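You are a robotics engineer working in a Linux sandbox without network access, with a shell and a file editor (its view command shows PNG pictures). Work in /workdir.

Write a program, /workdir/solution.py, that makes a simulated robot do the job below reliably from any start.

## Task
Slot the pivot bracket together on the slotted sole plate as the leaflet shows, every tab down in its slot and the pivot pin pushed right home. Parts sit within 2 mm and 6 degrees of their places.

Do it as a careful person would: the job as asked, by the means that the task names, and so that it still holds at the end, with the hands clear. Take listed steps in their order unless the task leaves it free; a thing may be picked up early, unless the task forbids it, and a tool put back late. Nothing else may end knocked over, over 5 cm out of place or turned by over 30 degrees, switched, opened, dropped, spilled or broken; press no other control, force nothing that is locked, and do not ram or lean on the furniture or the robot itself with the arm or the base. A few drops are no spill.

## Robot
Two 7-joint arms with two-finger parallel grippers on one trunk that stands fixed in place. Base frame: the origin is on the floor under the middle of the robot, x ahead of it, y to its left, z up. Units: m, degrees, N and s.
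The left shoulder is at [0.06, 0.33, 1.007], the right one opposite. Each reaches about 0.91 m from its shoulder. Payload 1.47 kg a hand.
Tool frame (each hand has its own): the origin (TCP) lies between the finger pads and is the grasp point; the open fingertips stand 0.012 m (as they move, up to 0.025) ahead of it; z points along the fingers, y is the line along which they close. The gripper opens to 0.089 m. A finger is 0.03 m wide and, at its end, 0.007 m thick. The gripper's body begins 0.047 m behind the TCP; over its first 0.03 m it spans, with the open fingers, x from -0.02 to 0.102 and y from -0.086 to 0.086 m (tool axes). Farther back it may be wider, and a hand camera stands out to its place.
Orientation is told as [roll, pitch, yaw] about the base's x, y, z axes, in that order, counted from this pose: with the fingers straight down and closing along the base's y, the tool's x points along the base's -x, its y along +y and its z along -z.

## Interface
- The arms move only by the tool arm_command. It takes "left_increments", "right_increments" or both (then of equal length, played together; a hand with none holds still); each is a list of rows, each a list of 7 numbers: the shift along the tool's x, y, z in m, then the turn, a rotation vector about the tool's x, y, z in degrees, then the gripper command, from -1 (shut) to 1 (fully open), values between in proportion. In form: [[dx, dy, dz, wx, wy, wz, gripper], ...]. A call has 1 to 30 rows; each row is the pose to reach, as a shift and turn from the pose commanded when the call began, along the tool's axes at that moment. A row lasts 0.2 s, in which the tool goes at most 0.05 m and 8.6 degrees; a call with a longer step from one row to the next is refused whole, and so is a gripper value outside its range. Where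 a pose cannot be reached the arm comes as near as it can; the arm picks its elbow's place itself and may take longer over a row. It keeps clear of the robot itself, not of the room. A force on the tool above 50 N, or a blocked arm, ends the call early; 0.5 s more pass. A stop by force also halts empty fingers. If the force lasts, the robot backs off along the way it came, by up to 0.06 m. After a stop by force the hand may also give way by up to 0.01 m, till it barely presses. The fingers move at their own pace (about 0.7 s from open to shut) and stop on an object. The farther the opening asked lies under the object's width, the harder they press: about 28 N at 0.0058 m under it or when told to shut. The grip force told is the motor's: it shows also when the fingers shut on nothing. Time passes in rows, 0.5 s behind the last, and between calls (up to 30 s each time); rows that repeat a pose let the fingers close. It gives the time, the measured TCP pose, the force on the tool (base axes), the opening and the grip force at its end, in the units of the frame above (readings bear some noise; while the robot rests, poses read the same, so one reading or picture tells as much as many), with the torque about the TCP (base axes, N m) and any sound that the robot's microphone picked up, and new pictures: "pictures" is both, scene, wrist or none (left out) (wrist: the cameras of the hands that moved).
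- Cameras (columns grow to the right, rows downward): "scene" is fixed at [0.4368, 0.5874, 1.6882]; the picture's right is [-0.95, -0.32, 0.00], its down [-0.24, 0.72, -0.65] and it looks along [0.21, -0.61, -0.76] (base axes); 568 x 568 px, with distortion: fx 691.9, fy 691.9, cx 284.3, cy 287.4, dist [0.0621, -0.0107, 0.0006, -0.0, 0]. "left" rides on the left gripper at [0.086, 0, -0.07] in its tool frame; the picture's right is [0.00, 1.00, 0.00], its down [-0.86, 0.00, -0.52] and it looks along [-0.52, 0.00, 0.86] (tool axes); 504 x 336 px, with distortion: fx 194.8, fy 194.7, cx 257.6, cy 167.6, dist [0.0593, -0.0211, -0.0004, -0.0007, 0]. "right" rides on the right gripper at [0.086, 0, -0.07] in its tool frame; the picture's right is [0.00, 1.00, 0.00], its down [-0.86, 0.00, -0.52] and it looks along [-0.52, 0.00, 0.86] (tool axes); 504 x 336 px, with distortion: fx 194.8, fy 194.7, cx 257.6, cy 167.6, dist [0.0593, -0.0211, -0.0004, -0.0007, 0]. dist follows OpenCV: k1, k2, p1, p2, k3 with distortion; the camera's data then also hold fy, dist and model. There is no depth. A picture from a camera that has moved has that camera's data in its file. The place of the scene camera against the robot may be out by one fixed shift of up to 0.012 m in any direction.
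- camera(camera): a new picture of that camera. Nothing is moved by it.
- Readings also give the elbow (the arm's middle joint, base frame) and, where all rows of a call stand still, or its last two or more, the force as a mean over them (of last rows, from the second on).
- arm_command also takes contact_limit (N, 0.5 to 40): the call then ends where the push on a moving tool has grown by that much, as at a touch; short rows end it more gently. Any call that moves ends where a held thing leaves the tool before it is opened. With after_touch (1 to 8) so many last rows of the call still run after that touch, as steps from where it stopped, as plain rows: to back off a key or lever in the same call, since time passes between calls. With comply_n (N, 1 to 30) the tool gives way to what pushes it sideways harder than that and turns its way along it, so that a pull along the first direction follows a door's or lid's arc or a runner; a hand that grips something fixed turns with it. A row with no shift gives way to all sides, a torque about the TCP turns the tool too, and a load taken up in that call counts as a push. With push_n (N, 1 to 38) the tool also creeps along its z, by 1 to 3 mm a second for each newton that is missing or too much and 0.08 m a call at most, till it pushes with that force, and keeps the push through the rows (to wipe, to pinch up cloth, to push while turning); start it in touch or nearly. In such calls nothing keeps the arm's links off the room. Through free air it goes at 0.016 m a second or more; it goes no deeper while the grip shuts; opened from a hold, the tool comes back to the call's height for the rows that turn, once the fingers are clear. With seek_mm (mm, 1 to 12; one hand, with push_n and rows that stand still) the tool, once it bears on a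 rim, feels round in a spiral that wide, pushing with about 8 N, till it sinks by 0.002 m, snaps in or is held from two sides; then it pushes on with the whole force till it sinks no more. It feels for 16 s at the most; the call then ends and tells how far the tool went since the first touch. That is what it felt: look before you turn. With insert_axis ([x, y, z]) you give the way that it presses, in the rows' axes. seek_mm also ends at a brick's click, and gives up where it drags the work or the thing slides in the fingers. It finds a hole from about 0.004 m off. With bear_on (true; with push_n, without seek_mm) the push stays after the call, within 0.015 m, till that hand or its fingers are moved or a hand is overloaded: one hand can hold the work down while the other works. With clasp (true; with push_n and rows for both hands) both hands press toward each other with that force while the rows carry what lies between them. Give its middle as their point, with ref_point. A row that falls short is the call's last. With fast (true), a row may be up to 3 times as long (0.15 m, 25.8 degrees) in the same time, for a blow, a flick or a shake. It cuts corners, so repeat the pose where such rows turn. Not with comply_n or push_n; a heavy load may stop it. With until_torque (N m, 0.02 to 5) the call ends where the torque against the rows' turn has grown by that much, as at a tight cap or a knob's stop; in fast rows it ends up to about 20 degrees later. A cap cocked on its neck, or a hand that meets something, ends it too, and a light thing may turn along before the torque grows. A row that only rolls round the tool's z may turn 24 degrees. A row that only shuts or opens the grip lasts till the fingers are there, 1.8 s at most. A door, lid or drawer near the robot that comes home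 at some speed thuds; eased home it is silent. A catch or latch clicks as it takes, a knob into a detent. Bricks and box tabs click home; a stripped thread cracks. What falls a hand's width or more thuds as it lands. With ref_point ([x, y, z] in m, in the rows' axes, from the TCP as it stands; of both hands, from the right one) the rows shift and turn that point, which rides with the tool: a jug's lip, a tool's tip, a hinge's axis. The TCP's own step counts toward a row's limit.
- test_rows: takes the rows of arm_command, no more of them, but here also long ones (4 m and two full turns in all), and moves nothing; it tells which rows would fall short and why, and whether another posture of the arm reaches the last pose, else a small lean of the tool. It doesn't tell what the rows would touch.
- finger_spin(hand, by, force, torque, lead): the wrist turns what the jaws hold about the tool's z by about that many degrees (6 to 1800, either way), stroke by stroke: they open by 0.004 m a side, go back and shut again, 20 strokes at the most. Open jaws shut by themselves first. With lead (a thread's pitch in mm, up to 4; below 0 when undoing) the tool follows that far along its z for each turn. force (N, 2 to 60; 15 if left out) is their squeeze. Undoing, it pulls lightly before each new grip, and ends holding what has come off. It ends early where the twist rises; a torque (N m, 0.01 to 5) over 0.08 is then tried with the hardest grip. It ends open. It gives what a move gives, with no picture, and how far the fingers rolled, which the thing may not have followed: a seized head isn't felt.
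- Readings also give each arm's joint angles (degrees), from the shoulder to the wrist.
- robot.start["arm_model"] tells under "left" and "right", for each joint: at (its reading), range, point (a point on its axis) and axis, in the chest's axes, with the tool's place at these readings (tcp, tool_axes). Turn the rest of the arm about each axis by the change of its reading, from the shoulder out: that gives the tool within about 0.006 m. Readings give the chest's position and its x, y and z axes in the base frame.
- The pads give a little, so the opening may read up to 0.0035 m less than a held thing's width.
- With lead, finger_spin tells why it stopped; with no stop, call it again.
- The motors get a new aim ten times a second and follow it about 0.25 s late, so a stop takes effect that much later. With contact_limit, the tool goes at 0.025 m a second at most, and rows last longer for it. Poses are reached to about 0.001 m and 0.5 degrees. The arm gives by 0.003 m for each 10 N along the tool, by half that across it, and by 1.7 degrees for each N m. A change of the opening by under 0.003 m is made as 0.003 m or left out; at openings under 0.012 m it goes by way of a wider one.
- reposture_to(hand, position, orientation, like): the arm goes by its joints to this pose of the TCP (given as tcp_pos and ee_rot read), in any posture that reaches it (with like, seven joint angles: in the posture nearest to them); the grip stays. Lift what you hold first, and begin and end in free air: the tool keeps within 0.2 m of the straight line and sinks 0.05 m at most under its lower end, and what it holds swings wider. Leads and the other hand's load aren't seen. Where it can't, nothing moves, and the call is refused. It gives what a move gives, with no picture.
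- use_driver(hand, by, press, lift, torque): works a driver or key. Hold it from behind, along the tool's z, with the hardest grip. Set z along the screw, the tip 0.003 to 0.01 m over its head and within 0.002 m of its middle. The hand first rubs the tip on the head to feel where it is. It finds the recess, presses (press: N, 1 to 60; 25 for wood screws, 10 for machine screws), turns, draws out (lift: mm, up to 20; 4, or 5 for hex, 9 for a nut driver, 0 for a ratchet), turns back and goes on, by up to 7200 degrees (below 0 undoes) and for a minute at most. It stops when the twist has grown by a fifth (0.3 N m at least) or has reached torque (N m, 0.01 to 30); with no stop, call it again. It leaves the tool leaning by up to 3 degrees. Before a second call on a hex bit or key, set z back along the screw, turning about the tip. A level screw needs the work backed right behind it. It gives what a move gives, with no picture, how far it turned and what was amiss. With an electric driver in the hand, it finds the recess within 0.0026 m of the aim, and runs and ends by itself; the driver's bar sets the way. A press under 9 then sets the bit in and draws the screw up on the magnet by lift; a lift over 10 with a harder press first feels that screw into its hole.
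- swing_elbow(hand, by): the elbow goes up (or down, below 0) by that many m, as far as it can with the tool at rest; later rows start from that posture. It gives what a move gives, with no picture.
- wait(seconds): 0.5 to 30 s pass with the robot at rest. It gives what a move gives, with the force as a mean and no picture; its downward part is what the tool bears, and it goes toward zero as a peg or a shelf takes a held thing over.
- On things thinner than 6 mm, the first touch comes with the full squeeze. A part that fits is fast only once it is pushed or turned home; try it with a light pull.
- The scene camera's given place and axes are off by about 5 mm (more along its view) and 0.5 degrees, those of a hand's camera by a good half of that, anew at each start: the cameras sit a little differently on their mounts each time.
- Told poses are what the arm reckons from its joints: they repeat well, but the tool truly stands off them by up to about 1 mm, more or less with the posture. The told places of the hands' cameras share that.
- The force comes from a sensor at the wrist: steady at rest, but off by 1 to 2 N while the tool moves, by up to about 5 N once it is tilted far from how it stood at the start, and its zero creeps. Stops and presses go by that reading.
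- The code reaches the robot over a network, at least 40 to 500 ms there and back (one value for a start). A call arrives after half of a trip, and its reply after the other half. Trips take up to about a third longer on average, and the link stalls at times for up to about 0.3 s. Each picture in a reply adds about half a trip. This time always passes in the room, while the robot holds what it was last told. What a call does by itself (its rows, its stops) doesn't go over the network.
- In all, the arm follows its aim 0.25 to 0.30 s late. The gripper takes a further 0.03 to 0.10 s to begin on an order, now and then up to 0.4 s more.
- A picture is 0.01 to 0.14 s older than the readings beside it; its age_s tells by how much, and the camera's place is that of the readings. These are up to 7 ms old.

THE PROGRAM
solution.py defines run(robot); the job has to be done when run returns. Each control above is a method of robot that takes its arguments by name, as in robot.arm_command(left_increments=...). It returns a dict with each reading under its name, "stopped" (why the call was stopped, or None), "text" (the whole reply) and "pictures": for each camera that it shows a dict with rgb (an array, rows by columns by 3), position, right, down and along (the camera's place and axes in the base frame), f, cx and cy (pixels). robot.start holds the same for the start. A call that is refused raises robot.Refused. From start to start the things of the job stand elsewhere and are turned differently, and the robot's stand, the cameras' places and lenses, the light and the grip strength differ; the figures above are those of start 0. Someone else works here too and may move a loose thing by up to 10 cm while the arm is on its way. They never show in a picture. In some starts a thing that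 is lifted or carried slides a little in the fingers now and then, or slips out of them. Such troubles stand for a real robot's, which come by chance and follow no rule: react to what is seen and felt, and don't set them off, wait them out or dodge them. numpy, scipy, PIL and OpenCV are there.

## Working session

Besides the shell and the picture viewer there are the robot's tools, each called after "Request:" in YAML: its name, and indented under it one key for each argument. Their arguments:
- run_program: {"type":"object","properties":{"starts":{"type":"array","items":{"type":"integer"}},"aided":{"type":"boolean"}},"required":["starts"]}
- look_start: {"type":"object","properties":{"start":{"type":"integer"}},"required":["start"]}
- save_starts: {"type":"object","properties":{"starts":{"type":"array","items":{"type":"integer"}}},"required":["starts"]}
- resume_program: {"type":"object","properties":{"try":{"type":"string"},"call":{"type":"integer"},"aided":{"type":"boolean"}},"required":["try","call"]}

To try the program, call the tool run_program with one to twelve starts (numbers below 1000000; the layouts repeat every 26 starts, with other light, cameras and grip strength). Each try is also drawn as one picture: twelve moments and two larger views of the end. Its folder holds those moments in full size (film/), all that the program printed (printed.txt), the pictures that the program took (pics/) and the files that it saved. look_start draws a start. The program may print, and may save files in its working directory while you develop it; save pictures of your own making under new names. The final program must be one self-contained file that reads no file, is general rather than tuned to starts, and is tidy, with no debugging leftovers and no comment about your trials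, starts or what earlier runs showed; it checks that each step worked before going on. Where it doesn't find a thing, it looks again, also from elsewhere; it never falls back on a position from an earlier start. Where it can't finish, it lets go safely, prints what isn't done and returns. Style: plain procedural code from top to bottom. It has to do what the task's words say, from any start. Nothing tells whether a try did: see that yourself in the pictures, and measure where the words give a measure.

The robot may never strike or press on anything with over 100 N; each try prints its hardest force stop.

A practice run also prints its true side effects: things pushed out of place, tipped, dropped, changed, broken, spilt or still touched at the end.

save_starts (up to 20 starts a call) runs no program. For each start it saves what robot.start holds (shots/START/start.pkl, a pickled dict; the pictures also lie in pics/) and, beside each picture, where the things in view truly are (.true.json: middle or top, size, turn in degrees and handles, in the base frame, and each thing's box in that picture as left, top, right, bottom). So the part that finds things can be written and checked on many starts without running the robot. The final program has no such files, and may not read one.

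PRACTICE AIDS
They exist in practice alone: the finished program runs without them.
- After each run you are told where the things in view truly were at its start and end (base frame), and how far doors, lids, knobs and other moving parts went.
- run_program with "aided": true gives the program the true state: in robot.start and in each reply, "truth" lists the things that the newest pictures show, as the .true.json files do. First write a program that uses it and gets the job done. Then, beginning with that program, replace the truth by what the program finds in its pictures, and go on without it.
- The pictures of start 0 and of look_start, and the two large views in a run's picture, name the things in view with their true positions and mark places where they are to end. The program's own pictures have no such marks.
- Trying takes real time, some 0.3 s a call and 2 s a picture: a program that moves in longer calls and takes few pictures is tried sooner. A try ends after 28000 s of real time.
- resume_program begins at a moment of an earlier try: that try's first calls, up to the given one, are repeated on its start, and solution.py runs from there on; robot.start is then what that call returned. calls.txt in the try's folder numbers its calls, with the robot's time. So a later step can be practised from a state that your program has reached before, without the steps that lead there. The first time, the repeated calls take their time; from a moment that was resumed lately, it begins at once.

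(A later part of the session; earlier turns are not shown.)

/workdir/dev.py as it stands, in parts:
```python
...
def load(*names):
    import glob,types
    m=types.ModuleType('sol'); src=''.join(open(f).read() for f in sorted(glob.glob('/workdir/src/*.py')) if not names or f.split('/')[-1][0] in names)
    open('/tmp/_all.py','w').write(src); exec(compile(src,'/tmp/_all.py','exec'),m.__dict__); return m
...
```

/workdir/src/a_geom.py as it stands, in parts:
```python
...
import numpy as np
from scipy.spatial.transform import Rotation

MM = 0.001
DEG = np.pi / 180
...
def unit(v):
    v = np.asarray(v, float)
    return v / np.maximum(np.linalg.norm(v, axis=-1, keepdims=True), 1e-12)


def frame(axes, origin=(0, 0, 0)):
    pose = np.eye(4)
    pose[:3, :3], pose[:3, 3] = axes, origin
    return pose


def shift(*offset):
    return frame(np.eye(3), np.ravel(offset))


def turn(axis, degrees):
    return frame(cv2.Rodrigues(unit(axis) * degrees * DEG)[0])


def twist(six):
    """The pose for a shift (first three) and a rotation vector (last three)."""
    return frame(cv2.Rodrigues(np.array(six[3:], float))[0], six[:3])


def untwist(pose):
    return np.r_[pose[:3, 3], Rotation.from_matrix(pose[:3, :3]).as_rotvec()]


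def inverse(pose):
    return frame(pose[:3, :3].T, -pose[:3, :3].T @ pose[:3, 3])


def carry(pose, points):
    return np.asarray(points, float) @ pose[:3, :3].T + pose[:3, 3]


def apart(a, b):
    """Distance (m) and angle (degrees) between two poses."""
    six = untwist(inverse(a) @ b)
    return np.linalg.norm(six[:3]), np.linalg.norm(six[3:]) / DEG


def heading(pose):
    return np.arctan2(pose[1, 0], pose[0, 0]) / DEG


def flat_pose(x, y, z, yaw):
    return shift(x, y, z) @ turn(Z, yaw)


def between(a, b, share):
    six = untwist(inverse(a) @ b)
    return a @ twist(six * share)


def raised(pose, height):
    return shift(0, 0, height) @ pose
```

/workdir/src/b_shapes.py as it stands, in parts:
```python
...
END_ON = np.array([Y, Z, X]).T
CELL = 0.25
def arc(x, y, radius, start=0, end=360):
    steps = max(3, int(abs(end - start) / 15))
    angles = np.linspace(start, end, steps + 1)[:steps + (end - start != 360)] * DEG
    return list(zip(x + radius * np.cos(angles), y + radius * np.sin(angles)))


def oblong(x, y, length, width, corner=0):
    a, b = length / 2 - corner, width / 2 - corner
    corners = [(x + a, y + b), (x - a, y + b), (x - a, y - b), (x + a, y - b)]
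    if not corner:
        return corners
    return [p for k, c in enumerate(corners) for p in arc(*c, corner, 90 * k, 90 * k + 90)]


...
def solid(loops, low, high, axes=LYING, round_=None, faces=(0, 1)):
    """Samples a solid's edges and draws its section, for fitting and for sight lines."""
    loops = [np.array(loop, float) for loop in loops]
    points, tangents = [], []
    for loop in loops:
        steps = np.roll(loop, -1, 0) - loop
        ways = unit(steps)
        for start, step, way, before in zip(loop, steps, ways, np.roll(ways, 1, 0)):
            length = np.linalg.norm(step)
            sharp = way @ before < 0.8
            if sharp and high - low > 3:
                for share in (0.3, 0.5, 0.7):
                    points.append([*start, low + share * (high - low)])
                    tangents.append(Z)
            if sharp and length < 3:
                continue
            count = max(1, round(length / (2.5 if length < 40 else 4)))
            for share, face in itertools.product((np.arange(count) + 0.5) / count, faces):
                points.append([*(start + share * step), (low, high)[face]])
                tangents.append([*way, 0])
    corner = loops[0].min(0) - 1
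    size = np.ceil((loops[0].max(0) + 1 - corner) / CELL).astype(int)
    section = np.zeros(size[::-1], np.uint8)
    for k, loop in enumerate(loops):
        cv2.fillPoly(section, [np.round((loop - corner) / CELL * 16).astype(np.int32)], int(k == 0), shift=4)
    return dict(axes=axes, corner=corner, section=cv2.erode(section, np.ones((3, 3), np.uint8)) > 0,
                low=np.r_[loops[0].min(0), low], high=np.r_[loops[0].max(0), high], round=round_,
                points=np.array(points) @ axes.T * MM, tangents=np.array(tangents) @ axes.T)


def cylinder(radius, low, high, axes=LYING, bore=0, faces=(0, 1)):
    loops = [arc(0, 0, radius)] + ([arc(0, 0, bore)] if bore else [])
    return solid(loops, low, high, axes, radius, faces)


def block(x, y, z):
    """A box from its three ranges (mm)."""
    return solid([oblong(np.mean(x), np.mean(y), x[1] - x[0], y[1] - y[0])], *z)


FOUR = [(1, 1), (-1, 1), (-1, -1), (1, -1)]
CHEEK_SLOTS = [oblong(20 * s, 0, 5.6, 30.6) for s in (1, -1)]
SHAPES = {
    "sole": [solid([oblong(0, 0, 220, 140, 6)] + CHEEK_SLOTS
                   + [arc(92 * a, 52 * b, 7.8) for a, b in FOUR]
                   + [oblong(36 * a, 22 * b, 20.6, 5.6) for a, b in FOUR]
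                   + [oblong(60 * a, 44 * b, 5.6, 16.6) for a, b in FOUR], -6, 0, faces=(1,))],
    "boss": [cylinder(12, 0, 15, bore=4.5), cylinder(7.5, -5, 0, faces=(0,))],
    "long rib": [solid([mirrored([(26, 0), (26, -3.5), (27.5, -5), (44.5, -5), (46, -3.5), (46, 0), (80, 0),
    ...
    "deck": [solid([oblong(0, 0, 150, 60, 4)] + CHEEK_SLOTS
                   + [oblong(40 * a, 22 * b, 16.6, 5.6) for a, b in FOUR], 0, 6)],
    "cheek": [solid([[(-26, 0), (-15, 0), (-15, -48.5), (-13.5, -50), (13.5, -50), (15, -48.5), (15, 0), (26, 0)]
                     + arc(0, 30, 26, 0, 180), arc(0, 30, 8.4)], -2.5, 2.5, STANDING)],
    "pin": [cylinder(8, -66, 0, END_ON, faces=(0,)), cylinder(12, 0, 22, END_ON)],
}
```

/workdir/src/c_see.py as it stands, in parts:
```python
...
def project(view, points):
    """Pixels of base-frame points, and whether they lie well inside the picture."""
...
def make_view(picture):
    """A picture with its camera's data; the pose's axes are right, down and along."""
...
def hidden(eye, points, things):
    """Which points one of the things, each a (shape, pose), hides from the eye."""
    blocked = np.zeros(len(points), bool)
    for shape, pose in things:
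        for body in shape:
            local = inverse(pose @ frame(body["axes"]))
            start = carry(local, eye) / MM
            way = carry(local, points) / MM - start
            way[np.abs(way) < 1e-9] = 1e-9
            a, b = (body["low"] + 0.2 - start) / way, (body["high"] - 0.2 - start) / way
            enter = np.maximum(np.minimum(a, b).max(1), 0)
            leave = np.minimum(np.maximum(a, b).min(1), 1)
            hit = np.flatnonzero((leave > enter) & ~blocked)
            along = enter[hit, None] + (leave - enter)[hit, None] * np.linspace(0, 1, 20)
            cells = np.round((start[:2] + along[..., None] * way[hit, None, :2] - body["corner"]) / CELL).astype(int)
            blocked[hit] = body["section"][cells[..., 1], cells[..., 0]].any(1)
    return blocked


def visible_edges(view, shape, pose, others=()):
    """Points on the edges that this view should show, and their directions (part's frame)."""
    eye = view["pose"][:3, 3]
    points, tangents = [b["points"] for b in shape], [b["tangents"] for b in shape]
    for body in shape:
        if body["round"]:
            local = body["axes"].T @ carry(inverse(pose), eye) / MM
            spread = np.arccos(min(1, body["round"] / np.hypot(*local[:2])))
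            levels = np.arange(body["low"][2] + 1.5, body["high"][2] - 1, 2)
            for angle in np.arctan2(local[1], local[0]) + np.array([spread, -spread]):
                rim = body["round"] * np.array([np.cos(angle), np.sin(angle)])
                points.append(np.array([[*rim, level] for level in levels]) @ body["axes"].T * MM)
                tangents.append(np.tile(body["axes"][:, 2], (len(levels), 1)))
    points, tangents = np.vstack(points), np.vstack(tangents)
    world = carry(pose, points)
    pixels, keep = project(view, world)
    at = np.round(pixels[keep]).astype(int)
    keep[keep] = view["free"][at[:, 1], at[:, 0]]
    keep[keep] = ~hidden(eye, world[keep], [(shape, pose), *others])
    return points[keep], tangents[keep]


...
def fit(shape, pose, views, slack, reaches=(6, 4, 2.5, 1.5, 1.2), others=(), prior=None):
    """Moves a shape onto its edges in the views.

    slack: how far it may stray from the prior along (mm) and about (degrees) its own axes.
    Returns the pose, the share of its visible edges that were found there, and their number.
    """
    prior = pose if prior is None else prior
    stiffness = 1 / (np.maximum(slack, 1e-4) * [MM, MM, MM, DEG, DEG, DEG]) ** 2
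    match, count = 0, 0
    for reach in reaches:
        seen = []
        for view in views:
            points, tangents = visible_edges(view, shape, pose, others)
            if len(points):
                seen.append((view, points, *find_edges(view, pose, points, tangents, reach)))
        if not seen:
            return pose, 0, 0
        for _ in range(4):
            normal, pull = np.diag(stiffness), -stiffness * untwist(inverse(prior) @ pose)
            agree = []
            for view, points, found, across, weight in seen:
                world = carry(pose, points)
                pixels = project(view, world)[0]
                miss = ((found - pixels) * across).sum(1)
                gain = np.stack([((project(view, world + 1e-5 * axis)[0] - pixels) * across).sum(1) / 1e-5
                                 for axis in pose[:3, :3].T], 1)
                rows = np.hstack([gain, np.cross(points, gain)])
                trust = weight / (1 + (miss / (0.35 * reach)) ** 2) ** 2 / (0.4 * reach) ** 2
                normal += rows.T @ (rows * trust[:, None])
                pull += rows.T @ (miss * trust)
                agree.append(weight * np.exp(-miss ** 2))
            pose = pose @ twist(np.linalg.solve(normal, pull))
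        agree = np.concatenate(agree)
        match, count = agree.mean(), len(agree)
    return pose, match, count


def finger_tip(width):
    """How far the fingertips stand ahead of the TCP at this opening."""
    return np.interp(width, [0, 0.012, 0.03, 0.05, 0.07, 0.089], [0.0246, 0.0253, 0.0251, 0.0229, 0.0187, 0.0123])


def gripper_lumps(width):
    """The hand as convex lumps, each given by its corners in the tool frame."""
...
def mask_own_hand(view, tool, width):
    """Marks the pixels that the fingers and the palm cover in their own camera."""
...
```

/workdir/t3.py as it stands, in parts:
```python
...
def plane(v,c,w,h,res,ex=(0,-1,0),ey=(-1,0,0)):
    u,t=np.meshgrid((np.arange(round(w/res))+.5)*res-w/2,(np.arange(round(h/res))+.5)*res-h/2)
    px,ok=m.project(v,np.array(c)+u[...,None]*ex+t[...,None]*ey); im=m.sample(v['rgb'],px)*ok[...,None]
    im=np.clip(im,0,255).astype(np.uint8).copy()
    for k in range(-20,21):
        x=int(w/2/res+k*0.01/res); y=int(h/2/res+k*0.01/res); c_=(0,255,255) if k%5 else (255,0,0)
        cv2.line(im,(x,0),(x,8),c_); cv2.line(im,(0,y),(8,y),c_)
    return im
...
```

View /workdir/v/m.png

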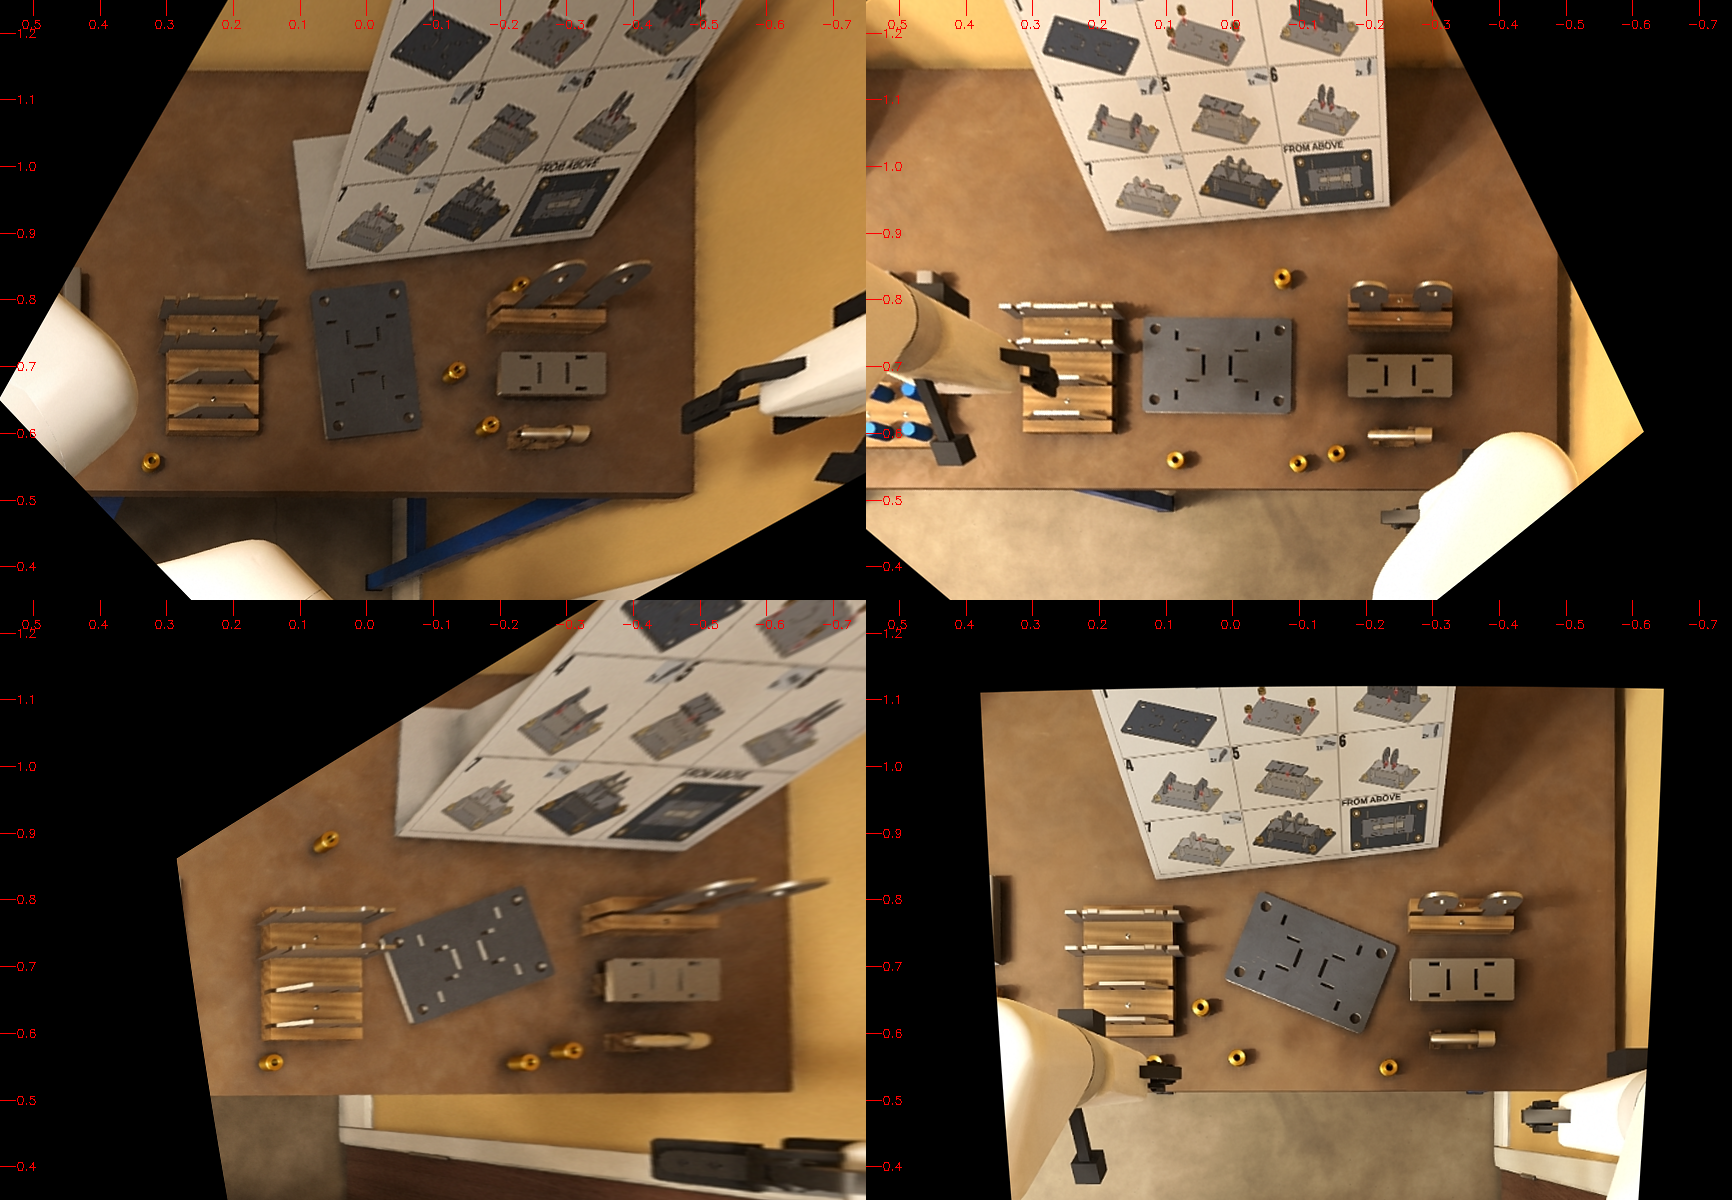

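```bash
cd /workdir; python3 - <<'E'
s=open('src/b_shapes.py').read()
s=s.replace('''    """Samples a solid's edges and draws its section, for fitting and for sight lines."""''','''    """Samples a solid's edges and draws its section, for fitting, sight lines and clearances."""''')
s=s.replace('''    return dict(axes=axes, corner=corner, section=cv2.erode(section, np.ones((3, 3), np.uint8)) > 0,
''','''    return dict(place=frame(axes), corner=corner, section=cv2.erode(section, np.ones((3, 3), np.uint8)) > 0,
                distance=cv2.distanceTransform(1 - section, cv2.DIST_L2, 5) * CELL,
''')
s=s.replace('''def block(x, y, z):
    """A box from its three ranges (mm)."""
    return solid([oblong(np.mean(x), np.mean(y), x[1] - x[0], y[1] - y[0])], *z)
''','''def block(x, y, z):
    """A box from its three ranges (mm)."""
    return solid([oblong(np.mean(x), np.mean(y), x[1] - x[0], y[1] - y[0])], *z, faces=(1,))


def moved(shape, pose):
    return [dict(body, place=pose @ body["place"], points=carry(pose, body["points"]),
                 tangents=body["tangents"] @ pose[:3, :3].T) for body in shape]


def at_mm(x, y, z, yaw=0):
    return flat_pose(x * MM, y * MM, z * MM, yaw)
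''')
s=s.replace('5.6, 30.6','5.5, 30.5').replace('20.6, 5.6','20.5, 5.5').replace('5.6, 16.6','5.5, 16.5').replace('16.6, 5.6','16.5, 5.5')
s=s.replace('''    "pin": [cylinder(8, -66, 0, END_ON, faces=(0,)), cylinder(12, 0, 22, END_ON)],
}
''','''    "pin": [cylinder(8, -65, 0, END_ON, faces=(0,)), cylinder(12, 0, 23.5, END_ON)],
    "rib rack": [block((-65, 65), y, (0, 20)) for y in ((-95, -78), (-72, -28), (-22, 22), (28, 72), (78, 95))],
    "cheek rack": [block((-75, 75), y, (0, 28)) for y in ((-22, -3), (3, 22))],
    "pin cradle": [block(x, y, (-24, 2)) for x in ((-62, -54), (-12, -4)) for y in ((-13, -9), (9, 13))],
}
PIN_PLAN = [solid([[(-66, -8), (0, -8), (0, -12), (24, -12), (24, 12), (0, 12), (0, 8), (-66, 8)]], -1, 0, faces=(1,))]

# Height of each thing's origin over the bench as it is laid out, and the parts that the racks hold.
STANDS = {"sole": 0.006, "boss": 0.005, "deck": 0.022, "pin": 0.024, "rib rack": 0, "cheek rack": 0}
RACKED = {"rib rack": [("cross rib", at_mm(0, -75, 11)), ("cross rib", at_mm(0, -25, 11)),
                       ("long rib", at_mm(0, 25, 11)), ("long rib", at_mm(0, 75, 11))],
          "cheek rack": [("cheek", at_mm(-43, 0, 56)), ("cheek", at_mm(43, 0, 56))]}

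# Where the parts go, in the frame of the sole plate's top face, in the leaflet's order.
SEATS = {"boss": [at_mm(92 * a, 52 * b, 0) for a, b in FOUR],
         "long rib": [at_mm(0, 22, 0), at_mm(0, -22, 0)],
         "cross rib": [at_mm(60, 0, 0, 90), at_mm(-60, 0, 0, 90)],
         "deck": [at_mm(0, 0, 40)],
         "cheek": [at_mm(20, 0, 46, 90), at_mm(-20, 0, 46, 90)],
         "pin": [at_mm(22.5, 0, 76), at_mm(-22.5, 0, 76, 180)]}
NEEDED = {"boss": 4, "long rib": 2, "cross rib": 2, "deck": 1, "cheek": 2, "pin": 1}
THICKNESS = {"boss": 0.024, "long rib": 0.005, "cross rib": 0.005, "deck": 0.06, "cheek": 0.005, "pin": 0.024}
''')
open('src/b_shapes.py','w').write(s)
s=open('src/c_see.py').read()
s=s.replace('inverse(pose @ frame(body["axes"]))','inverse(pose @ body["place"])')
s=s.replace('''local = body["axes"].T @ carry(inverse(pose), eye) / MM''','''local = carry(inverse(pose @ body["place"]), eye) / MM''')
s=s.replace('''np.array([[*rim, level] for level in levels]) @ body["axes"].T * MM)''','''carry(body["place"], np.array([[*rim, level] for level in levels]) * MM))''')
s=s.replace('''np.tile(body["axes"][:, 2], (len(levels), 1))''','''np.tile(body["place"][:3, 2], (len(levels), 1))''')
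s=s.replace('''    Returns the pose, the share of its visible edges that were found there, and their number.
''','''    Gives the pose, the share of its visible edges that were found there (match), their
    number (count) and the information matrix.
''')
s=s.replace('''    match, count = 0, 0
''','')
s=s.replace('''            return pose, 0, 0
''','''            return dict(pose=pose, match=0, count=0, information=np.diag(stiffness))
''')
s=s.replace('''        agree = np.concatenate(agree)
        match, count = agree.mean(), len(agree)
    return pose, match, count
''','''    agree = np.concatenate(agree)
    return dict(pose=pose, match=agree.mean(), count=len(agree), information=normal)
''')
s=s.replace('''def finger_tip(width):''','''def edge_field(views, xs, ys, height):
    """Edge directions on a level plane as doubled-angle vectors, averaged over the views."""
    grid = np.stack([*np.meshgrid(xs, ys), np.full((len(ys), len(xs)), height)], -1)
    total, seen = np.zeros((len(ys), len(xs), 2), np.float32), np.zeros((len(ys), len(xs)), np.float32)
    for view in views:
        pixels, inside = project(view, grid)
        pixels = pixels.astype(np.float32)
        inside &= cv2.remap(view["free"].astype(np.uint8), pixels, None, cv2.INTER_NEAREST) > 0
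        flat = cv2.remap(view["tone"], cv2.resize(pixels, None, fx=2, fy=2), None, cv2.INTER_LINEAR)
        flat = cv2.GaussianBlur(flat, (0, 0), 0.7)
        gx, gy = cv2.Sobel(flat, cv2.CV_32F, 1, 0) / 8, cv2.Sobel(flat, cv2.CV_32F, 0, 1) / 8
        field = np.dstack([(gx * gx - gy * gy).sum(2), 2 * (gx * gy).sum(2)])
        field /= (gx * gx + gy * gy).sum(2)[..., None] + 25
        total += cv2.resize(field, inside.shape[::-1], interpolation=cv2.INTER_AREA) * inside[..., None]
        seen += inside
    return total / np.maximum(seen, 1)[..., None]


def search(shape, views, height, region, yaws, count=4):
    """The likeliest level poses of a shape, by its edges as seen from above, best first."""
    cell = 0.002
    points, tangents = np.vstack([b["points"] for b in shape]), np.vstack([b["tangents"] for b in shape])
    keep = (np.abs(tangents[:, 2]) < 0.01) & ~hidden(np.array([0, 0, 50.0]), points, [(shape, np.eye(4))])
    points, tangents = points[keep], tangents[keep]
    half = int(np.hypot(points[:, 0], points[:, 1]).max() / cell) + 2
    xs, ys = (np.arange(low - half * cell, high + half * cell, cell) for low, high in region)
    levels = np.round(points[:, 2] / MM)
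    fields = {level: edge_field(views, xs, ys, height + level * MM)
              for level in set(levels) if (levels == level).mean() > 0.1}
    best = np.full((len(ys) - 2 * half, len(xs) - 2 * half), -np.inf)
    best_yaw = np.zeros_like(best)
    for yaw in yaws:
        cells = np.round(carry(turn(Z, yaw), points)[:, :2] / cell).astype(int) + half
        doubled = 2 * (np.arctan2(tangents[:, 1], tangents[:, 0]) + (yaw + 90) * DEG)
        score = 0
        for level, field in fields.items():
            stencil, on = np.zeros((2 * half + 1, 2 * half + 1, 2), np.float32), levels == level
            stencil[cells[on, 1], cells[on, 0]] = np.c_[np.cos(doubled[on]), np.sin(doubled[on])]
            score = score + cv2.matchTemplate(field, stencil, cv2.TM_CCORR) / np.square(stencil).sum()
        best_yaw[score > best] = yaw
        best = np.maximum(best, score)
    poses = []
    for _ in range(count):
        row, col = np.unravel_index(best.argmax(), best.shape)
        poses.append(flat_pose(xs[col + half], ys[row + half], height, best_yaw[row, col]))
        best[max(0, row - 4):row + 5, max(0, col - 4):col + 5] = -np.inf
    return poses


def brass(view):
    """Pixels that are far yellower than the bench."""
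    rgb = cv2.GaussianBlur(view["rgb"], (0, 0), 0.7)
    ratio = (rgb[..., 2] + 8) / (rgb[..., 1] + 8)
    bright = rgb[..., 0] > 60
    return (ratio < 0.5 * np.median(ratio[bright & view["free"]])) & bright & (rgb[..., 1] > 0.45 * rgb[..., 0]) & view["free"]


def on_level(view, pixels, height):
    """Where the sight lines of these pixels meet a level plane."""
    (fx, fy), (cx, cy) = view["f"], view["c"]
    lens = np.array([[fx, 0, cx], [0, fy, cy], [0, 0, 1]])
    flat = cv2.undistortPoints(np.reshape(pixels, (-1, 1, 2)).astype(float), lens, np.array(view["dist"], float))
    ways = np.c_[flat[:, 0], np.ones(len(flat))] @ view["pose"][:3, :3].T
    eye = view["pose"][:3, 3]
    return eye + ways * ((height - eye[2]) / np.minimum(ways[:, 2], -1e-3))[:, None]


def finger_tip(width):''')
open('src/c_see.py','w').write(s)
E
cat > src/d_move.py <<'E'

# ---------------------------------------------------------------- the robot

HANDS = ("left", "right")
DOWN = frame(np.diag([1.0, -1, -1]))
FULL_OPENING = 0.089
LONGEST_REACH = 0.642
MOUNT = frame(np.array([Y, -unit([0.8556, 0, 0.5176]), unit([-0.5176, 0, 0.8556])]).T, (0.086, 0, -0.07))
state = {}


def begin(robot):
    state.clear()
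    state.update(robot=robot, reading=robot.start, things=[], held={}, arm={}, bench=0.74, side_fence=-0.45,
                 mount={hand: MOUNT for hand in HANDS}, opening={hand: FULL_OPENING for hand in HANDS})
    for hand in HANDS:
        model = robot.start["arm_model"][hand]
        joints = np.array(model["point"]) + robot.start["chest position"]
        to_tcp = np.array(model["tcp"]) - model["point"][4]
        length = to_tcp @ unit(model["axis"][6])
        state["arm"][hand] = dict(shoulder=joints[0], tool_length=abs(length),
                                  wrist_offset=np.sqrt(to_tcp @ to_tcp - length ** 2))


def tool_pose(hand):
    told = Rotation.from_euler("xyz", state["reading"][hand + "_ee_rot"], degrees=True).as_matrix()
    return frame(told @ np.diag([-1.0, 1, -1]), state["reading"][hand + "_tcp_pos"])


def finger_gap(hand):
    return state["reading"][hand + "_gripper_width"]


def stretch(hand, pose):
    """Distance from the shoulder to the wrist that this tool pose needs."""
    arm = state["arm"][hand]
    way = pose[:3, 3] - arm["tool_length"] * pose[:3, 2] - arm["shoulder"]
    along = way @ pose[:3, 2]
    return np.hypot(along, np.sqrt(way @ way - along ** 2) - arm["wrist_offset"])


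def bearing(hand, point):
    way = np.asarray(point) - state["arm"][hand]["shoulder"]
    return np.arctan2(way[1], way[0]) / DEG


def lean_and_spin(hand, pose):
    """The tool's lean from straight down (rotation vector) and its roll from camera-outward (degrees)."""
    axis = np.cross(-Z, pose[:3, 2])
    lean = unit(axis) * np.arccos(np.clip(-pose[2, 2], -1, 1))
    yaw = heading(twist(np.r_[0, 0, 0, -lean]) @ pose)
    return lean, (yaw - bearing(hand, pose[:3, 3]) + 180) % 360 - 180


def tool_at(hand, point, spin=0, lean=(0, 0, 0)):
    return twist(np.r_[point, lean]) @ turn(Z, bearing(hand, point) + spin) @ DOWN


def outward(hand, point, out, aside=0):
    """The lean that points the fingers away from the shoulder and to its left, by so many degrees."""
    return carry(turn(Z, bearing(hand, point)), [aside * DEG, -out * DEG, 0])


def within_reach(hand, pose):
    """The pose, leant outward about the TCP as far as the arm needs to get there."""
    for out in range(50):
        leant = twist(np.r_[pose[:3, 3], outward(hand, pose[:3, 3], out)]) @ frame(pose[:3, :3])
        if stretch(hand, leant) <= LONGEST_REACH:
            break
    return leant


def send(paths, **options):
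    """One call: takes each hand through its poses. Returns why it stopped early, or None."""
    for hand, poses in paths.items():
        origin = inverse(tool_pose(hand))
        grip = float(np.clip(2 * state["opening"][hand] / FULL_OPENING - 1, -1, 1))
        options[hand + "_increments"] = [[*(untwist(origin @ pose) / [1, 1, 1, DEG, DEG, DEG]).tolist(), grip]
                                         for pose in poses]
    state["reading"] = state["robot"].arm_command(**options)
    return state["reading"]["stopped"]


def follow(hand, corners, step=0.035, **options):
    """Goes through the poses in straight lines. Returns why it stopped early, or None."""
    poses, last = [], tool_pose(hand)
    for corner in corners:
        distance, angle = apart(last, corner)
        count = int(max(distance / step, angle / 7)) + 1
        poses += [between(last, corner, (k + 1) / count) for k in range(count)]
        last = corner
    for first in range(0, len(poses), 30):
        distance, angle = apart(tool_pose(hand), poses[first])
        stopped = "fell behind" if distance > 0.049 or angle > 8.5 else send({hand: poses[first:first + 30]}, **options)
        if stopped:
            return stopped
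    return None


def set_fingers(openings):
    state["opening"].update(openings)
    return send({hand: [tool_pose(hand)] * 2 for hand in openings})


def rest():
    state["reading"] = state["robot"].wait(seconds=0.5)


def look(hand):
    """A picture of the hand's camera, placed by the tool's pose and the camera's mount."""
    view = make_view(state["robot"].camera(camera=hand)["pictures"][hand])
    tool = tool_pose(hand)
    view.update(hand=hand, tool=tool, pose=tool @ state["mount"][hand])
    mask_own_hand(view, tool, finger_gap(hand))
    return view


# ---------------------------------------------------------------- keeping clear

def hand_points(width):
    """Points all over the hand's surface, in the tool frame."""
    key = "hand %d" % round(width / MM)
    if key not in state:
        points = []
        for lump in gripper_lumps(width):
            for a, b, c in lump[ConvexHull(lump).simplices]:
                count = int(max(np.linalg.norm([b - a, c - a, c - b], axis=1)) / 0.004) + 1
                u, v = np.array([(i, j) for i in range(count + 1) for j in range(count + 1 - i)]).T / count
                points.append(a + u[:, None] * (b - a) + v[:, None] * (c - a))
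        points = np.vstack(points)
        spacing = np.where(points[:, 2:] > -0.02, 0.003, np.where(points[:, 2:] > -0.13, 0.006, 0.02))
        state[key] = points[np.unique(np.c_[np.round(points / spacing), spacing], axis=0, return_index=True)[1]]
    return state[key]


def others_than(*left_out):
    """(shape, pose) of the things that stand on the bench."""
    left_out += tuple(part for part, _ in state["held"].values())
    return [(SHAPES[thing["name"]], thing["pose"]) for thing in state["things"]
            if not any(thing is other for other in left_out)]


def clearance(points, things, far=0.03):
    """The least distance from the points to the things and the bench, up to `far`."""
    least = min(far, points[:, 2].min() - state["bench"])
    points = points[points[:, 2] < state["bench"] + 0.12 + far]
    for shape, pose in things:
        near = points[np.abs(points[:, :2] - pose[:2, 3]).max(1) < 0.135 + far]
        for body in shape if len(near) else ():
            local = carry(inverse(pose @ body["place"]), near) / MM
            boxed = np.clip(local, body["low"], body["high"])
            cells = np.round((boxed[:, :2] - body["corner"]) / CELL).astype(int)
            distance = np.hypot(np.linalg.norm(local - boxed, axis=1), body["distance"][cells[:, 1], cells[:, 0]])
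            least = min(least, distance.min() * MM)
    return least


def fence_room(points, farthest):
    """Room to the wall beside the kit and to the leaflet, which leans back behind the farthest thing."""
    foot = max(0.82, farthest + 0.025)
    ahead = foot + 0.55 * (points[:, 2] - state["bench"]) - points[:, 0]
    return min(ahead.min(), points[:, 1].min() - state["side_fence"])


def moving_points(hand):
    points = hand_points(max(finger_gap(hand), state["opening"][hand]))
    if hand in state["held"]:
        part, in_hand = state["held"][hand]
        points = np.vstack([points] + [carry(in_hand, body["points"]) for body in SHAPES[part["name"]]])
    return points


def swing(hand, start, goal, height):
    """Poses from above the start to above the goal, no lower than the height, never past the wrist's stop."""
    (lean_a, spin_a), (lean_b, spin_b) = lean_and_spin(hand, start), lean_and_spin(hand, goal)
    a, b = (np.r_[pose[:2, 3], max(pose[2, 3], height)] for pose in (start, goal))
    degrees = np.hypot(abs(spin_b - spin_a) + abs(bearing(hand, a) - bearing(hand, b)), np.linalg.norm(lean_b - lean_a) / DEG)
    count = int(max(np.linalg.norm(b - a) / 0.03, degrees / 6.5)) + 1
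    return [within_reach(hand, tool_at(hand, a + (b - a) * share, spin_a + (spin_b - spin_a) * share,
                                       lean_a + (lean_b - lean_a) * share)) for share in np.linspace(0, 1, count + 1)]


def travel(hand, goal):
    """Up, across at the lowest height that clears everything, and down to the goal."""
    start, things, points = tool_pose(hand), others_than(), moving_points(hand)
    for height in min(start[2, 3], goal[2, 3]) + np.arange(0, 0.25, 0.015):
        across = swing(hand, start, goal, height)
        if all(clearance(carry(pose, points), things) > 0.014 for pose in across):
            break
    stopped = follow(hand, across + [goal])
    if not stopped and apart(tool_pose(hand), goal)[0] > 0.002:
        stopped = follow(hand, [goal])
    return stopped or ("fell short" if apart(tool_pose(hand), goal)[0] > 0.004 else None)


def home_pose(hand):
    return tool_at(hand, (0.44, 0.36 if hand == "left" else -0.3, state["bench"] + 0.25))


def unwind(hand):
    """Brings the arm into its plain posture: elbow up, camera outward."""
    pose = home_pose(hand)
    angles = Rotation.from_matrix(pose[:3, :3] @ np.diag([-1.0, 1, -1])).as_euler("xyz", degrees=True)
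    state["reading"] = state["robot"].reposture_to(hand=hand, position=pose[:3, 3].tolist(), orientation=angles.tolist(),
                                                   like=[0, -15, 0, 125, 0, 70, 0])


def park(hand):
    if apart(tool_pose(hand), home_pose(hand))[0] > 0.02:
        travel(hand, home_pose(hand))


def make_way(hand):
    """Parks the other hand."""
    park(HANDS[hand == "left"])

E
sed -i 's/^from scipy.spatial.transform import Rotation/from scipy.optimize import least_squares\nfrom scipy.spatial import ConvexHull\nfrom scipy.spatial.transform import Rotation/' src/a_geom.py
cat > src/e_find.py <<'E'

# ---------------------------------------------------------------- finding the kit

BENCH_AREA = ((0.5, 0.92), (-0.58, 0.42))
LEVEL = (4, 4, 1, 0, 0, 3)
ANY_WAY = (6, 6, 6, 1.5, 1.5, 3)


def things_named(name):
    return [thing for thing in state["things"] if thing["name"] == name]


def add_thing(name, pose):
    state["things"].append(dict(name=name, pose=pose, seat=None))
    return state["things"][-1]


def put_sole(pose):
    """Notes where the sole plate is, and with it the parts that are seated on it."""
    for thing in state["things"]:
        if thing["name"] == "sole":
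            thing["pose"] = pose
        elif thing["seat"] is not None:
            thing["pose"] = pose @ thing["seat"]


def sole_pose():
    return things_named("sole")[0]["pose"]


def gaze(hand, point, distance, spin=0, out=0, aside=0):
    """A tool pose from which the camera sees the point clear of the fingers."""
    sight = MOUNT[:3, 3] + distance * unit([-0.33, 0, 0.94])
    for more in range(0, 50, 2):
        pose = tool_at(hand, point, spin, outward(hand, point, out + more, aside)) @ shift(-sight)
        if stretch(hand, pose) < LONGEST_REACH - 0.01:
            break
    return pose


def overview(hand, spots, distance=0.27, spin=0, out=15):
    """Pictures of these spots on the bench, taken from well above the kit."""
    make_way(hand)
    views = []
    for x, y in spots:
        pose = gaze(hand, (x, y, state["bench"]), distance, spin, out)
        travel(hand, raised(pose, max(0, state["bench"] + 0.16 - pose[2, 3])))
        views.append(look(hand))
    return views


def best_fit(shape, poses, views, slack=LEVEL, others=()):
    fits = [fit(shape, pose, views, slack, (4, 2.5, 1.5), others) for pose in poses]
    return max(fits, key=lambda found: found["match"] * min(1, found["count"] / 60))


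def calibrate(views, sole):
    """Finds how the hand cameras sit on their mounts, and the sole plate's pose, from views of that plate."""
    sightings = []
    for view in views:
        found = fit(SHAPES["sole"], sole, [view], (8, 8, 8, 1, 1, 2), (9, 6, 4, 2.5, 1.5, 1.2))
        if found["match"] > 0.5 and found["count"] > 200:
            spread = 3 * np.linalg.inv(found["information"]) + np.diag([0.35 * MM] * 3 + [0.06 * DEG] * 3) ** 2
            sightings.append((view, inverse(view["pose"]) @ found["pose"], np.linalg.cholesky(np.linalg.inv(spread)).T))
    if any(sum(view["hand"] == hand for view, _, _ in sightings) < 4 for hand in HANDS):
        return None

    def unpack(x):
        mounts = {"left": MOUNT @ twist(x[:6]), "right": MOUNT @ twist(x[6:12])}
        return mounts, flat_pose(*(sole[:3, 3] + x[12:15]), heading(sole) + x[15] / DEG)

    def misfit(x):
        mounts, plate = unpack(x)
        rows = [weight @ untwist(inverse(plate) @ view["tool"] @ mounts[view["hand"]] @ seen)
                for view, seen, weight in sightings]
        return np.concatenate(rows + [x[:12] / np.tile([3 * MM] * 3 + [0.4 * DEG] * 3, 2)])

    state["mount"], plate = unpack(least_squares(misfit, np.zeros(16), loss="soft_l1", f_scale=2, x_scale=1e-3).x)
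    for view in views:
        view["pose"] = view["tool"] @ state["mount"][view["hand"]]
    return plate


def find_level(name, views, region=BENCH_AREA):
    """Finds a rack with its parts, the deck, the pin or the sole plate; None if it is not to be seen."""
    shape = SHAPES[name] + [body for part, place in RACKED.get(name, ()) for body in moved(SHAPES[part], place)]
    yaws = range(0, 360 if name in ("pin", "rib rack") else 180, 2)
    others = others_than(*things_named(name))
    poses = search(PIN_PLAN if name == "pin" else SHAPES[name], views, state["bench"] + STANDS[name], region,
                   range(0, 180, 2) if name == "rib rack" else yaws, 8 if name == "pin" else 4)
    if name in ("pin", "rib rack"):
        middle = shift(-0.022 if name == "pin" else 0, 0, 0)
        poses += [pose @ middle @ turn(Z, 180) @ inverse(middle) for pose in poses]
    poses = [pose for pose in poses if all(np.linalg.norm(pose[:2, 3] - other[:2, 3]) > 0.04 for _, other in others)]
    found = best_fit(shape, poses, views, others=others) if poses else None
    return found["pose"] if found and found["match"] > 0.4 else None


def brass_share(view, pose, others):
    """How much of a boss at this pose the view shows as brass; None where it shows too little of it."""
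    if "brass" not in view:
        view["brass"] = cv2.dilate(brass(view).astype(np.uint8), np.ones((3, 3), np.uint8))
    points = carry(pose, [(x * MM, y * MM, z * MM) for x, y in arc(0, 0, 10) for z in (3, 8, 13)])
    pixels, shown = project(view, points)
    at = np.clip(np.round(pixels).astype(int), 0, np.array(view["free"].shape[::-1]) - 1)
    shown &= view["free"][at[:, 1], at[:, 0]] & ~hidden(view["pose"][:3, 3], points, others)
    return view["brass"][at[shown, 1], at[shown, 0]].mean() if shown.mean() > 0.5 else None


def find_bosses(views, others):
    """Poses of the bosses that stand on the bench, surest first."""
    level = state["bench"] + STANDS["boss"]
    spots = []
    for view in views:
        blobs = cv2.morphologyEx(brass(view).astype(np.uint8), cv2.MORPH_CLOSE, np.ones((5, 5), np.uint8))
        _, _, stats, middles = cv2.connectedComponentsWithStats(blobs)
        for spot, area in zip(on_level(view, middles, level + 0.008)[1:], stats[1:, cv2.CC_STAT_AREA]):
            size = np.sqrt(area) * np.linalg.norm(spot - view["pose"][:3, 3]) / view["f"][0]
            if 0.008 < size < 0.06 and all(low - 0.02 < v < high for v, (low, high) in zip(spot, BENCH_AREA)):
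                spots.append(spot)
    found = []
    for spot in spots:
        if any(np.linalg.norm(spot[:2] - pose[:2, 3]) < 0.012 and merit > 0.35 for merit, pose in found):
            continue
        starts = [flat_pose(spot[0] + dx, spot[1] + dy, level, 0) for dx, dy in ((0, 0), (4e-3, 0), (-4e-3, 0), (0, 4e-3), (0, -4e-3))]
        near = sorted((view for view in views if brass_share(view, starts[0], others) is not None),
                      key=lambda view: np.linalg.norm(view["pose"][:3, 3] - spot))[:5]
        if near:
            best = best_fit(SHAPES["boss"], starts, near, (6, 6, 0.5, 0, 0, 0), others)
            shares = [brass_share(view, best["pose"], others) or 0 for view in near]
            found.append((best["match"] * min(1, 1.5 * np.median(shares)), best["pose"]))
    poses = []
    for merit, pose in sorted(found, key=lambda entry: -entry[0]):
        if merit > 0.25 and all(apart(pose, other)[0] > 0.02 for other in poses):
            poses.append(pose)
    return poses


def survey():
    """Looks the bench over, calibrates the hand cameras on the sole plate and notes where everything is."""
    for hand in HANDS:
        unwind(hand)
    views = overview("left", [(0.6, 0.3), (0.8, 0.28), (0.8, 0.08), (0.6, 0.05)])
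    views += overview("right", [(0.6, -0.32), (0.8, -0.33), (0.8, -0.13), (0.62, -0.1)])
    sole = find_level("sole", views[6:]) 
    if sole is None:
        raise RuntimeError("the sole plate is not to be seen")
    for hand in HANDS[::-1]:
        make_way(hand)
        for spin, out, aside in ((-85, 10, -15), (-30, 35, 15), (30, 0, -20), (85, 10, 15)):
            pose = gaze(hand, sole[:3, 3], 0.22, spin, out, aside)
            travel(hand, raised(pose, max(0, state["bench"] + 0.16 - pose[2, 3])))
            views.append(look(hand))
    sole = calibrate(views, sole)
    if sole is None:
        raise RuntimeError("the cameras could not be set up on the sole plate")
    state["bench"] = sole[2, 3] - STANDS["sole"]
    add_thing("sole", sole)
    for name in ("rib rack", "deck", "cheek rack", "pin"):
        pose = find_level(name, views)
        if pose is None:
            raise RuntimeError("the %s is not to be seen" % name)
        add_thing(name, pose)
        for part, place in RACKED.get(name, ()):
            add_thing(part, pose @ place)
    add_thing("pin cradle", pose)
    for pose in find_bosses(views, others_than())[:4]:
        add_thing("boss", pose)
    state["side_fence"] = min(thing["pose"][1, 3] - (0.19 if thing["name"] == "deck" else 0.07) for thing in state["things"])

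E
cat > src/z_debug.py <<'E'

# ---- development only
import pickle as _pk, time as _tm
_LOG = []
_send0, _look0 = send, look
def send(paths, **o):
    r = _send0(paths, **o); R = state["reading"]
    for h, p in paths.items():
        e = (tool_pose(h)[:3, 3] - p[-1][:3, 3]) * 1e3
        print("   %6.1f %s n%d %s e%s a%.1f F%s T%s w%.1f q%s el%.2f s%.3f %s %s" % (R["t"], h[0], len(p), np.round(p[-1][:3, 3], 3), np.round(e, 1), apart(tool_pose(h), p[-1])[1], R[h + "_force"], R[h + "_torque"], R[h + "_gripper_width"] * 1e3,
              np.round(R[h + "_joint angles"]).astype(int).tolist(), R[h + "_elbow"][1], stretch(h, p[-1]), {k: v for k, v in o.items() if k in ("contact_limit", "push_n", "seek_mm", "comply_n")} or "", (r or "")[:150]))
    for k in R:
        if not k.startswith(("left_", "right_", "chest")) and k not in ("t", "text", "stopped", "pictures", "truth"): print("      >>", k, str(R[k])[:300])
    return r
def look(hand):
    v = _look0(hand)
    d = {k: v[k] for k in ("pose", "tool", "hand", "f", "c", "dist")}
    d.update(rgb=v["rgb"].astype(np.uint8), t=state["reading"]["t"], gap=finger_gap(hand), bench=state["bench"], things=[dict(t) for t in state["things"]],
             held={h: (p["name"], q) for h, (p, q) in state["held"].items()}, truth=None)
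    print("   look #%d %s" % (len(_LOG), hand)); _LOG.append(0)
    with open("views.pkl", "ab") as f: _pk.dump(d, f)
    return v
E
cat > src/y_main.py <<'E'

def run(robot):
    begin(robot)
    try:
        survey()
    except RuntimeError as e:
        print(e)
    for h in HANDS: print(h, untwist(inverse(MOUNT) @ state["mount"][h]) / [MM, MM, MM, DEG, DEG, DEG])
    for t in state["things"]: print(t["name"], np.round(t["pose"][:3, 3], 4), round(heading(t["pose"]), 2))
E
cat > build.sh <<'E'
cd /workdir; cat src/[a-y]_*.py > solution.py; [ "$1" = final ] || cat src/z_debug.py >> solution.py; python3 -m pyflakes solution.py 2>/dev/null; python3 -c "import solution"
E
cat >> dev.py <<'E'
def views_of(m,run):
    out=[]
    with open(f'/workdir/runs/{run}/views.pkl','rb') as f:
        while True:
            try: d=pickle.load(f)
            except EOFError: break
            d['rgb']=d['rgb'].astype(np.float32); d['tone']=16*np.sqrt(d['rgb']+12); d['free']=np.ones(d['rgb'].shape[:2],bool); m.mask_own_hand(d,d['tool'],d['gap']); out.append(d)
    return out
class Fake:
    def __init__(s,n): s.start=pickle.load(open(f'/workdir/shots/{n%26}/start.pkl','rb'))
def truth(n): return json.load(open(f'/workdir/shots/{n%26}/pics/000_scene.true.json'))['things']
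E
sh build.sh
```

```text
(no output)
```

Request:
run_program:
  starts: [2]

```text
start 2: the program ran to its end; ended at 74 s after 36 calls; force stops 0; side effects: none; picture: runs/008_start2/film.png
truly, at the start (base frame, m): slotted sole plate middle [0.702, 0.016, 0.743], turned -173.0 degrees; long rib middle [0.71, 0.245, 0.771], turned -90.0 degrees; sloped cross rib middle [0.61, 0.245, 0.769], turned -90.0 degrees; round-topped cheek plate middle [0.765, -0.197, 0.799], turned -90.0 degrees; long rib middle [0.76, 0.245, 0.771], turned -90.0 degrees; sloped cross rib middle [0.66, 0.245, 0.769], turned -90.0 degrees; round-topped cheek plate middle [0.765, -0.283, 0.799], turned -90.0 degrees; narrow deck plate middle [0.67, -0.24, 0.765], turned -90.0 degrees; threaded weld boss middle [0.6, -0.157, 0.75], turned -133.0 degrees; threaded weld boss middle [0.546, 0.335, 0.75], turned 154.0 degrees; threaded weld boss middle [0.803, -0.2, 0.75], turned 176.0 degrees; threaded weld boss middle [0.679, -0.108, 0.75], turned -91.0 degrees; pivot pin middle [0.584, -0.24, 0.764], turned 0.0 degrees; blue stop pin middle [0.587, 0.566, 0.768], turned -90.0 degrees; blue stop pin middle [0.587, 0.51, 0.768], turned -90.0 degrees; orange star knob middle [0.57, 0.635, 0.754], turned 0.0 degrees
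truly, at the end (base frame, m): slotted sole plate middle [0.702, 0.016, 0.743], turned -173.0 degrees; long rib middle [0.71, 0.245, 0.771], turned -90.0 degrees; sloped cross rib middle [0.61, 0.245, 0.769], turned -90.0 degrees; round-topped cheek plate middle [0.765, -0.197, 0.799], turned -90.0 degrees; long rib middle [0.76, 0.245, 0.771], turned -90.0 degrees; sloped cross rib middle [0.66, 0.245, 0.769], turned -90.0 degrees; narrow deck plate middle [0.67, -0.24, 0.765], turned -90.0 degrees; threaded weld boss middle [0.6, -0.157, 0.75], turned -133.0 degrees; threaded weld boss middle [0.546, 0.335, 0.75], turned 154.0 degrees; threaded weld boss middle [0.803, -0.2, 0.75], turned 176.0 degrees; threaded weld boss middle [0.679, -0.108, 0.75], turned -91.0 degrees; pivot pin middle [0.584, -0.24, 0.764], turned 0.0 degrees; bracket leaflet middle [0.956, -0.096, 0.873], turned -83.0 degrees
ow a turn about the tool's z of [200.0, -240.0]
   look #9 right
     46.7 r n14 [0.664 0.043 0.9  ] e[-0.1 -0.5 -0.4] a0.0 F[0.0, -0.2, 0.6] T[0.06, 0.0, 0.03] w88.8 q[33, 55, 11, 49, -31, 76, -12] el-0.17 s0.631  
      >> right joints allow a turn about the tool's z of [200.0, -170.0]
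   look #10 right
     50.6 r n14 [ 0.707 -0.034  0.9  ] e[0.5 0.3 0.6] a0.1 F[0.5, 0.0, -0.8] T[0.03, 0.1, 0.03] w88.8 q[0, 53, 36, 61, -14, 64, -86] el-0.30 s0.613  
      >> right joints allow a turn about the tool's z of [280.0, -100.0]
   look #11 right
     56.1 r n22 [ 0.44 -0.3   0.99] e[-0.4 -0.1 -0.4] a0.1 F[0.1, 0.0, 0.0] T[0.01, 0.02, 0.01] w88.8 q[-24, -20, 26, 131, 9, 67, -8] el-0.29 s0.382  
      >> right joints allow a turn about the tool's z of [230.0, -180.0]
     61.5 l n23 [0.705 0.074 0.9  ] e[ 0.9  0.5 -0.5] a0.2 F[-0.5, -0.6, -0.3] T[0.07, -0.06, 0.03] w88.8 q[8, 44, 14, 69, 7, 60, -96] el0.29 s0.596  
      >> left joints allow a turn about the tool's z of [100.0, -290.0]
   look #12 left
     65.5 l n15 [0.616 0.034 0.9  ] e[ 0.  -0.2  0.3] a0.2 F[0.2, -1.0, 0.1] T[0.12, 0.04, 0.09] w88.8 q[60, 22, -33, 117, -32, 12, 7] el0.21 s0.435  
      >> left joints allow a turn about the tool's z of [200.0, -240.0]
   look #13 left
     69.5 l n14 [0.705 0.065 0.9  ] e[ 0.3  0.9 -0.2] a0.4 F[-0.3, -0.1, -0.2] T[0.02, -0.05, 0.02] w88.8 q[18, 52, -4, 53, 25, 76, 13] el0.25 s0.627  
      >> left joints allow a turn about the tool's z of [200.0, -170.0]
   look #14 left
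     73.5 l n15 [ 0.663 -0.013  0.9  ] e[-0.1 -0.8 -1.1] a0.4 F[0.4, -0.1, -0.2] T[0.02, 0.07, 0.01] w88.8 q[54, 47, -31, 70, 7, 60, 89] el0.15 s0.596  
      >> left joints allow a turn about the tool's z of [280.0, -100.0]
   look #15 left
left [ 1.13436963 -1.5450471  -1.55397041 -0.24391299 -0.06817631  0.1607061 ]
right [ 1.141526    2.24246852  5.30282101 -0.24514568  0.18674151 -0.11713333]
sole [0.7017 0.0162 0.7454] 6.71
rib rack [0.6849 0.2451 0.7391] -89.98
cross rib [0.6099 0.2451 0.7501] -89.98
cross rib [0.6599 0.2451 0.7501] -89.98
long rib [0.7099 0.2451 0.7501] -89.98
long rib [0.7599 0.2452 0.7501] -89.98
deck [ 0.6703 -0.2396  0.7613] 90.03
cheek rack [ 0.7654 -0.2396  0.7391] 90.07
cheek [ 0.7654 -0.2826  0.7951] 90.07
cheek [ 0.7653 -0.1966  0.7951] 90.07
pin [ 0.5845 -0.2621  0.7627] -89.91
pin cradle [ 0.5845 -0.2621  0.7627] -89.91
boss [ 0.803  -0.2003  0.7436] 0.0
boss [ 0.6003 -0.1568  0.7433] 0.0
boss [ 0.679  -0.1074  0.744 ] -0.0
boss [0.5459 0.3349 0.7443] -0.0
```

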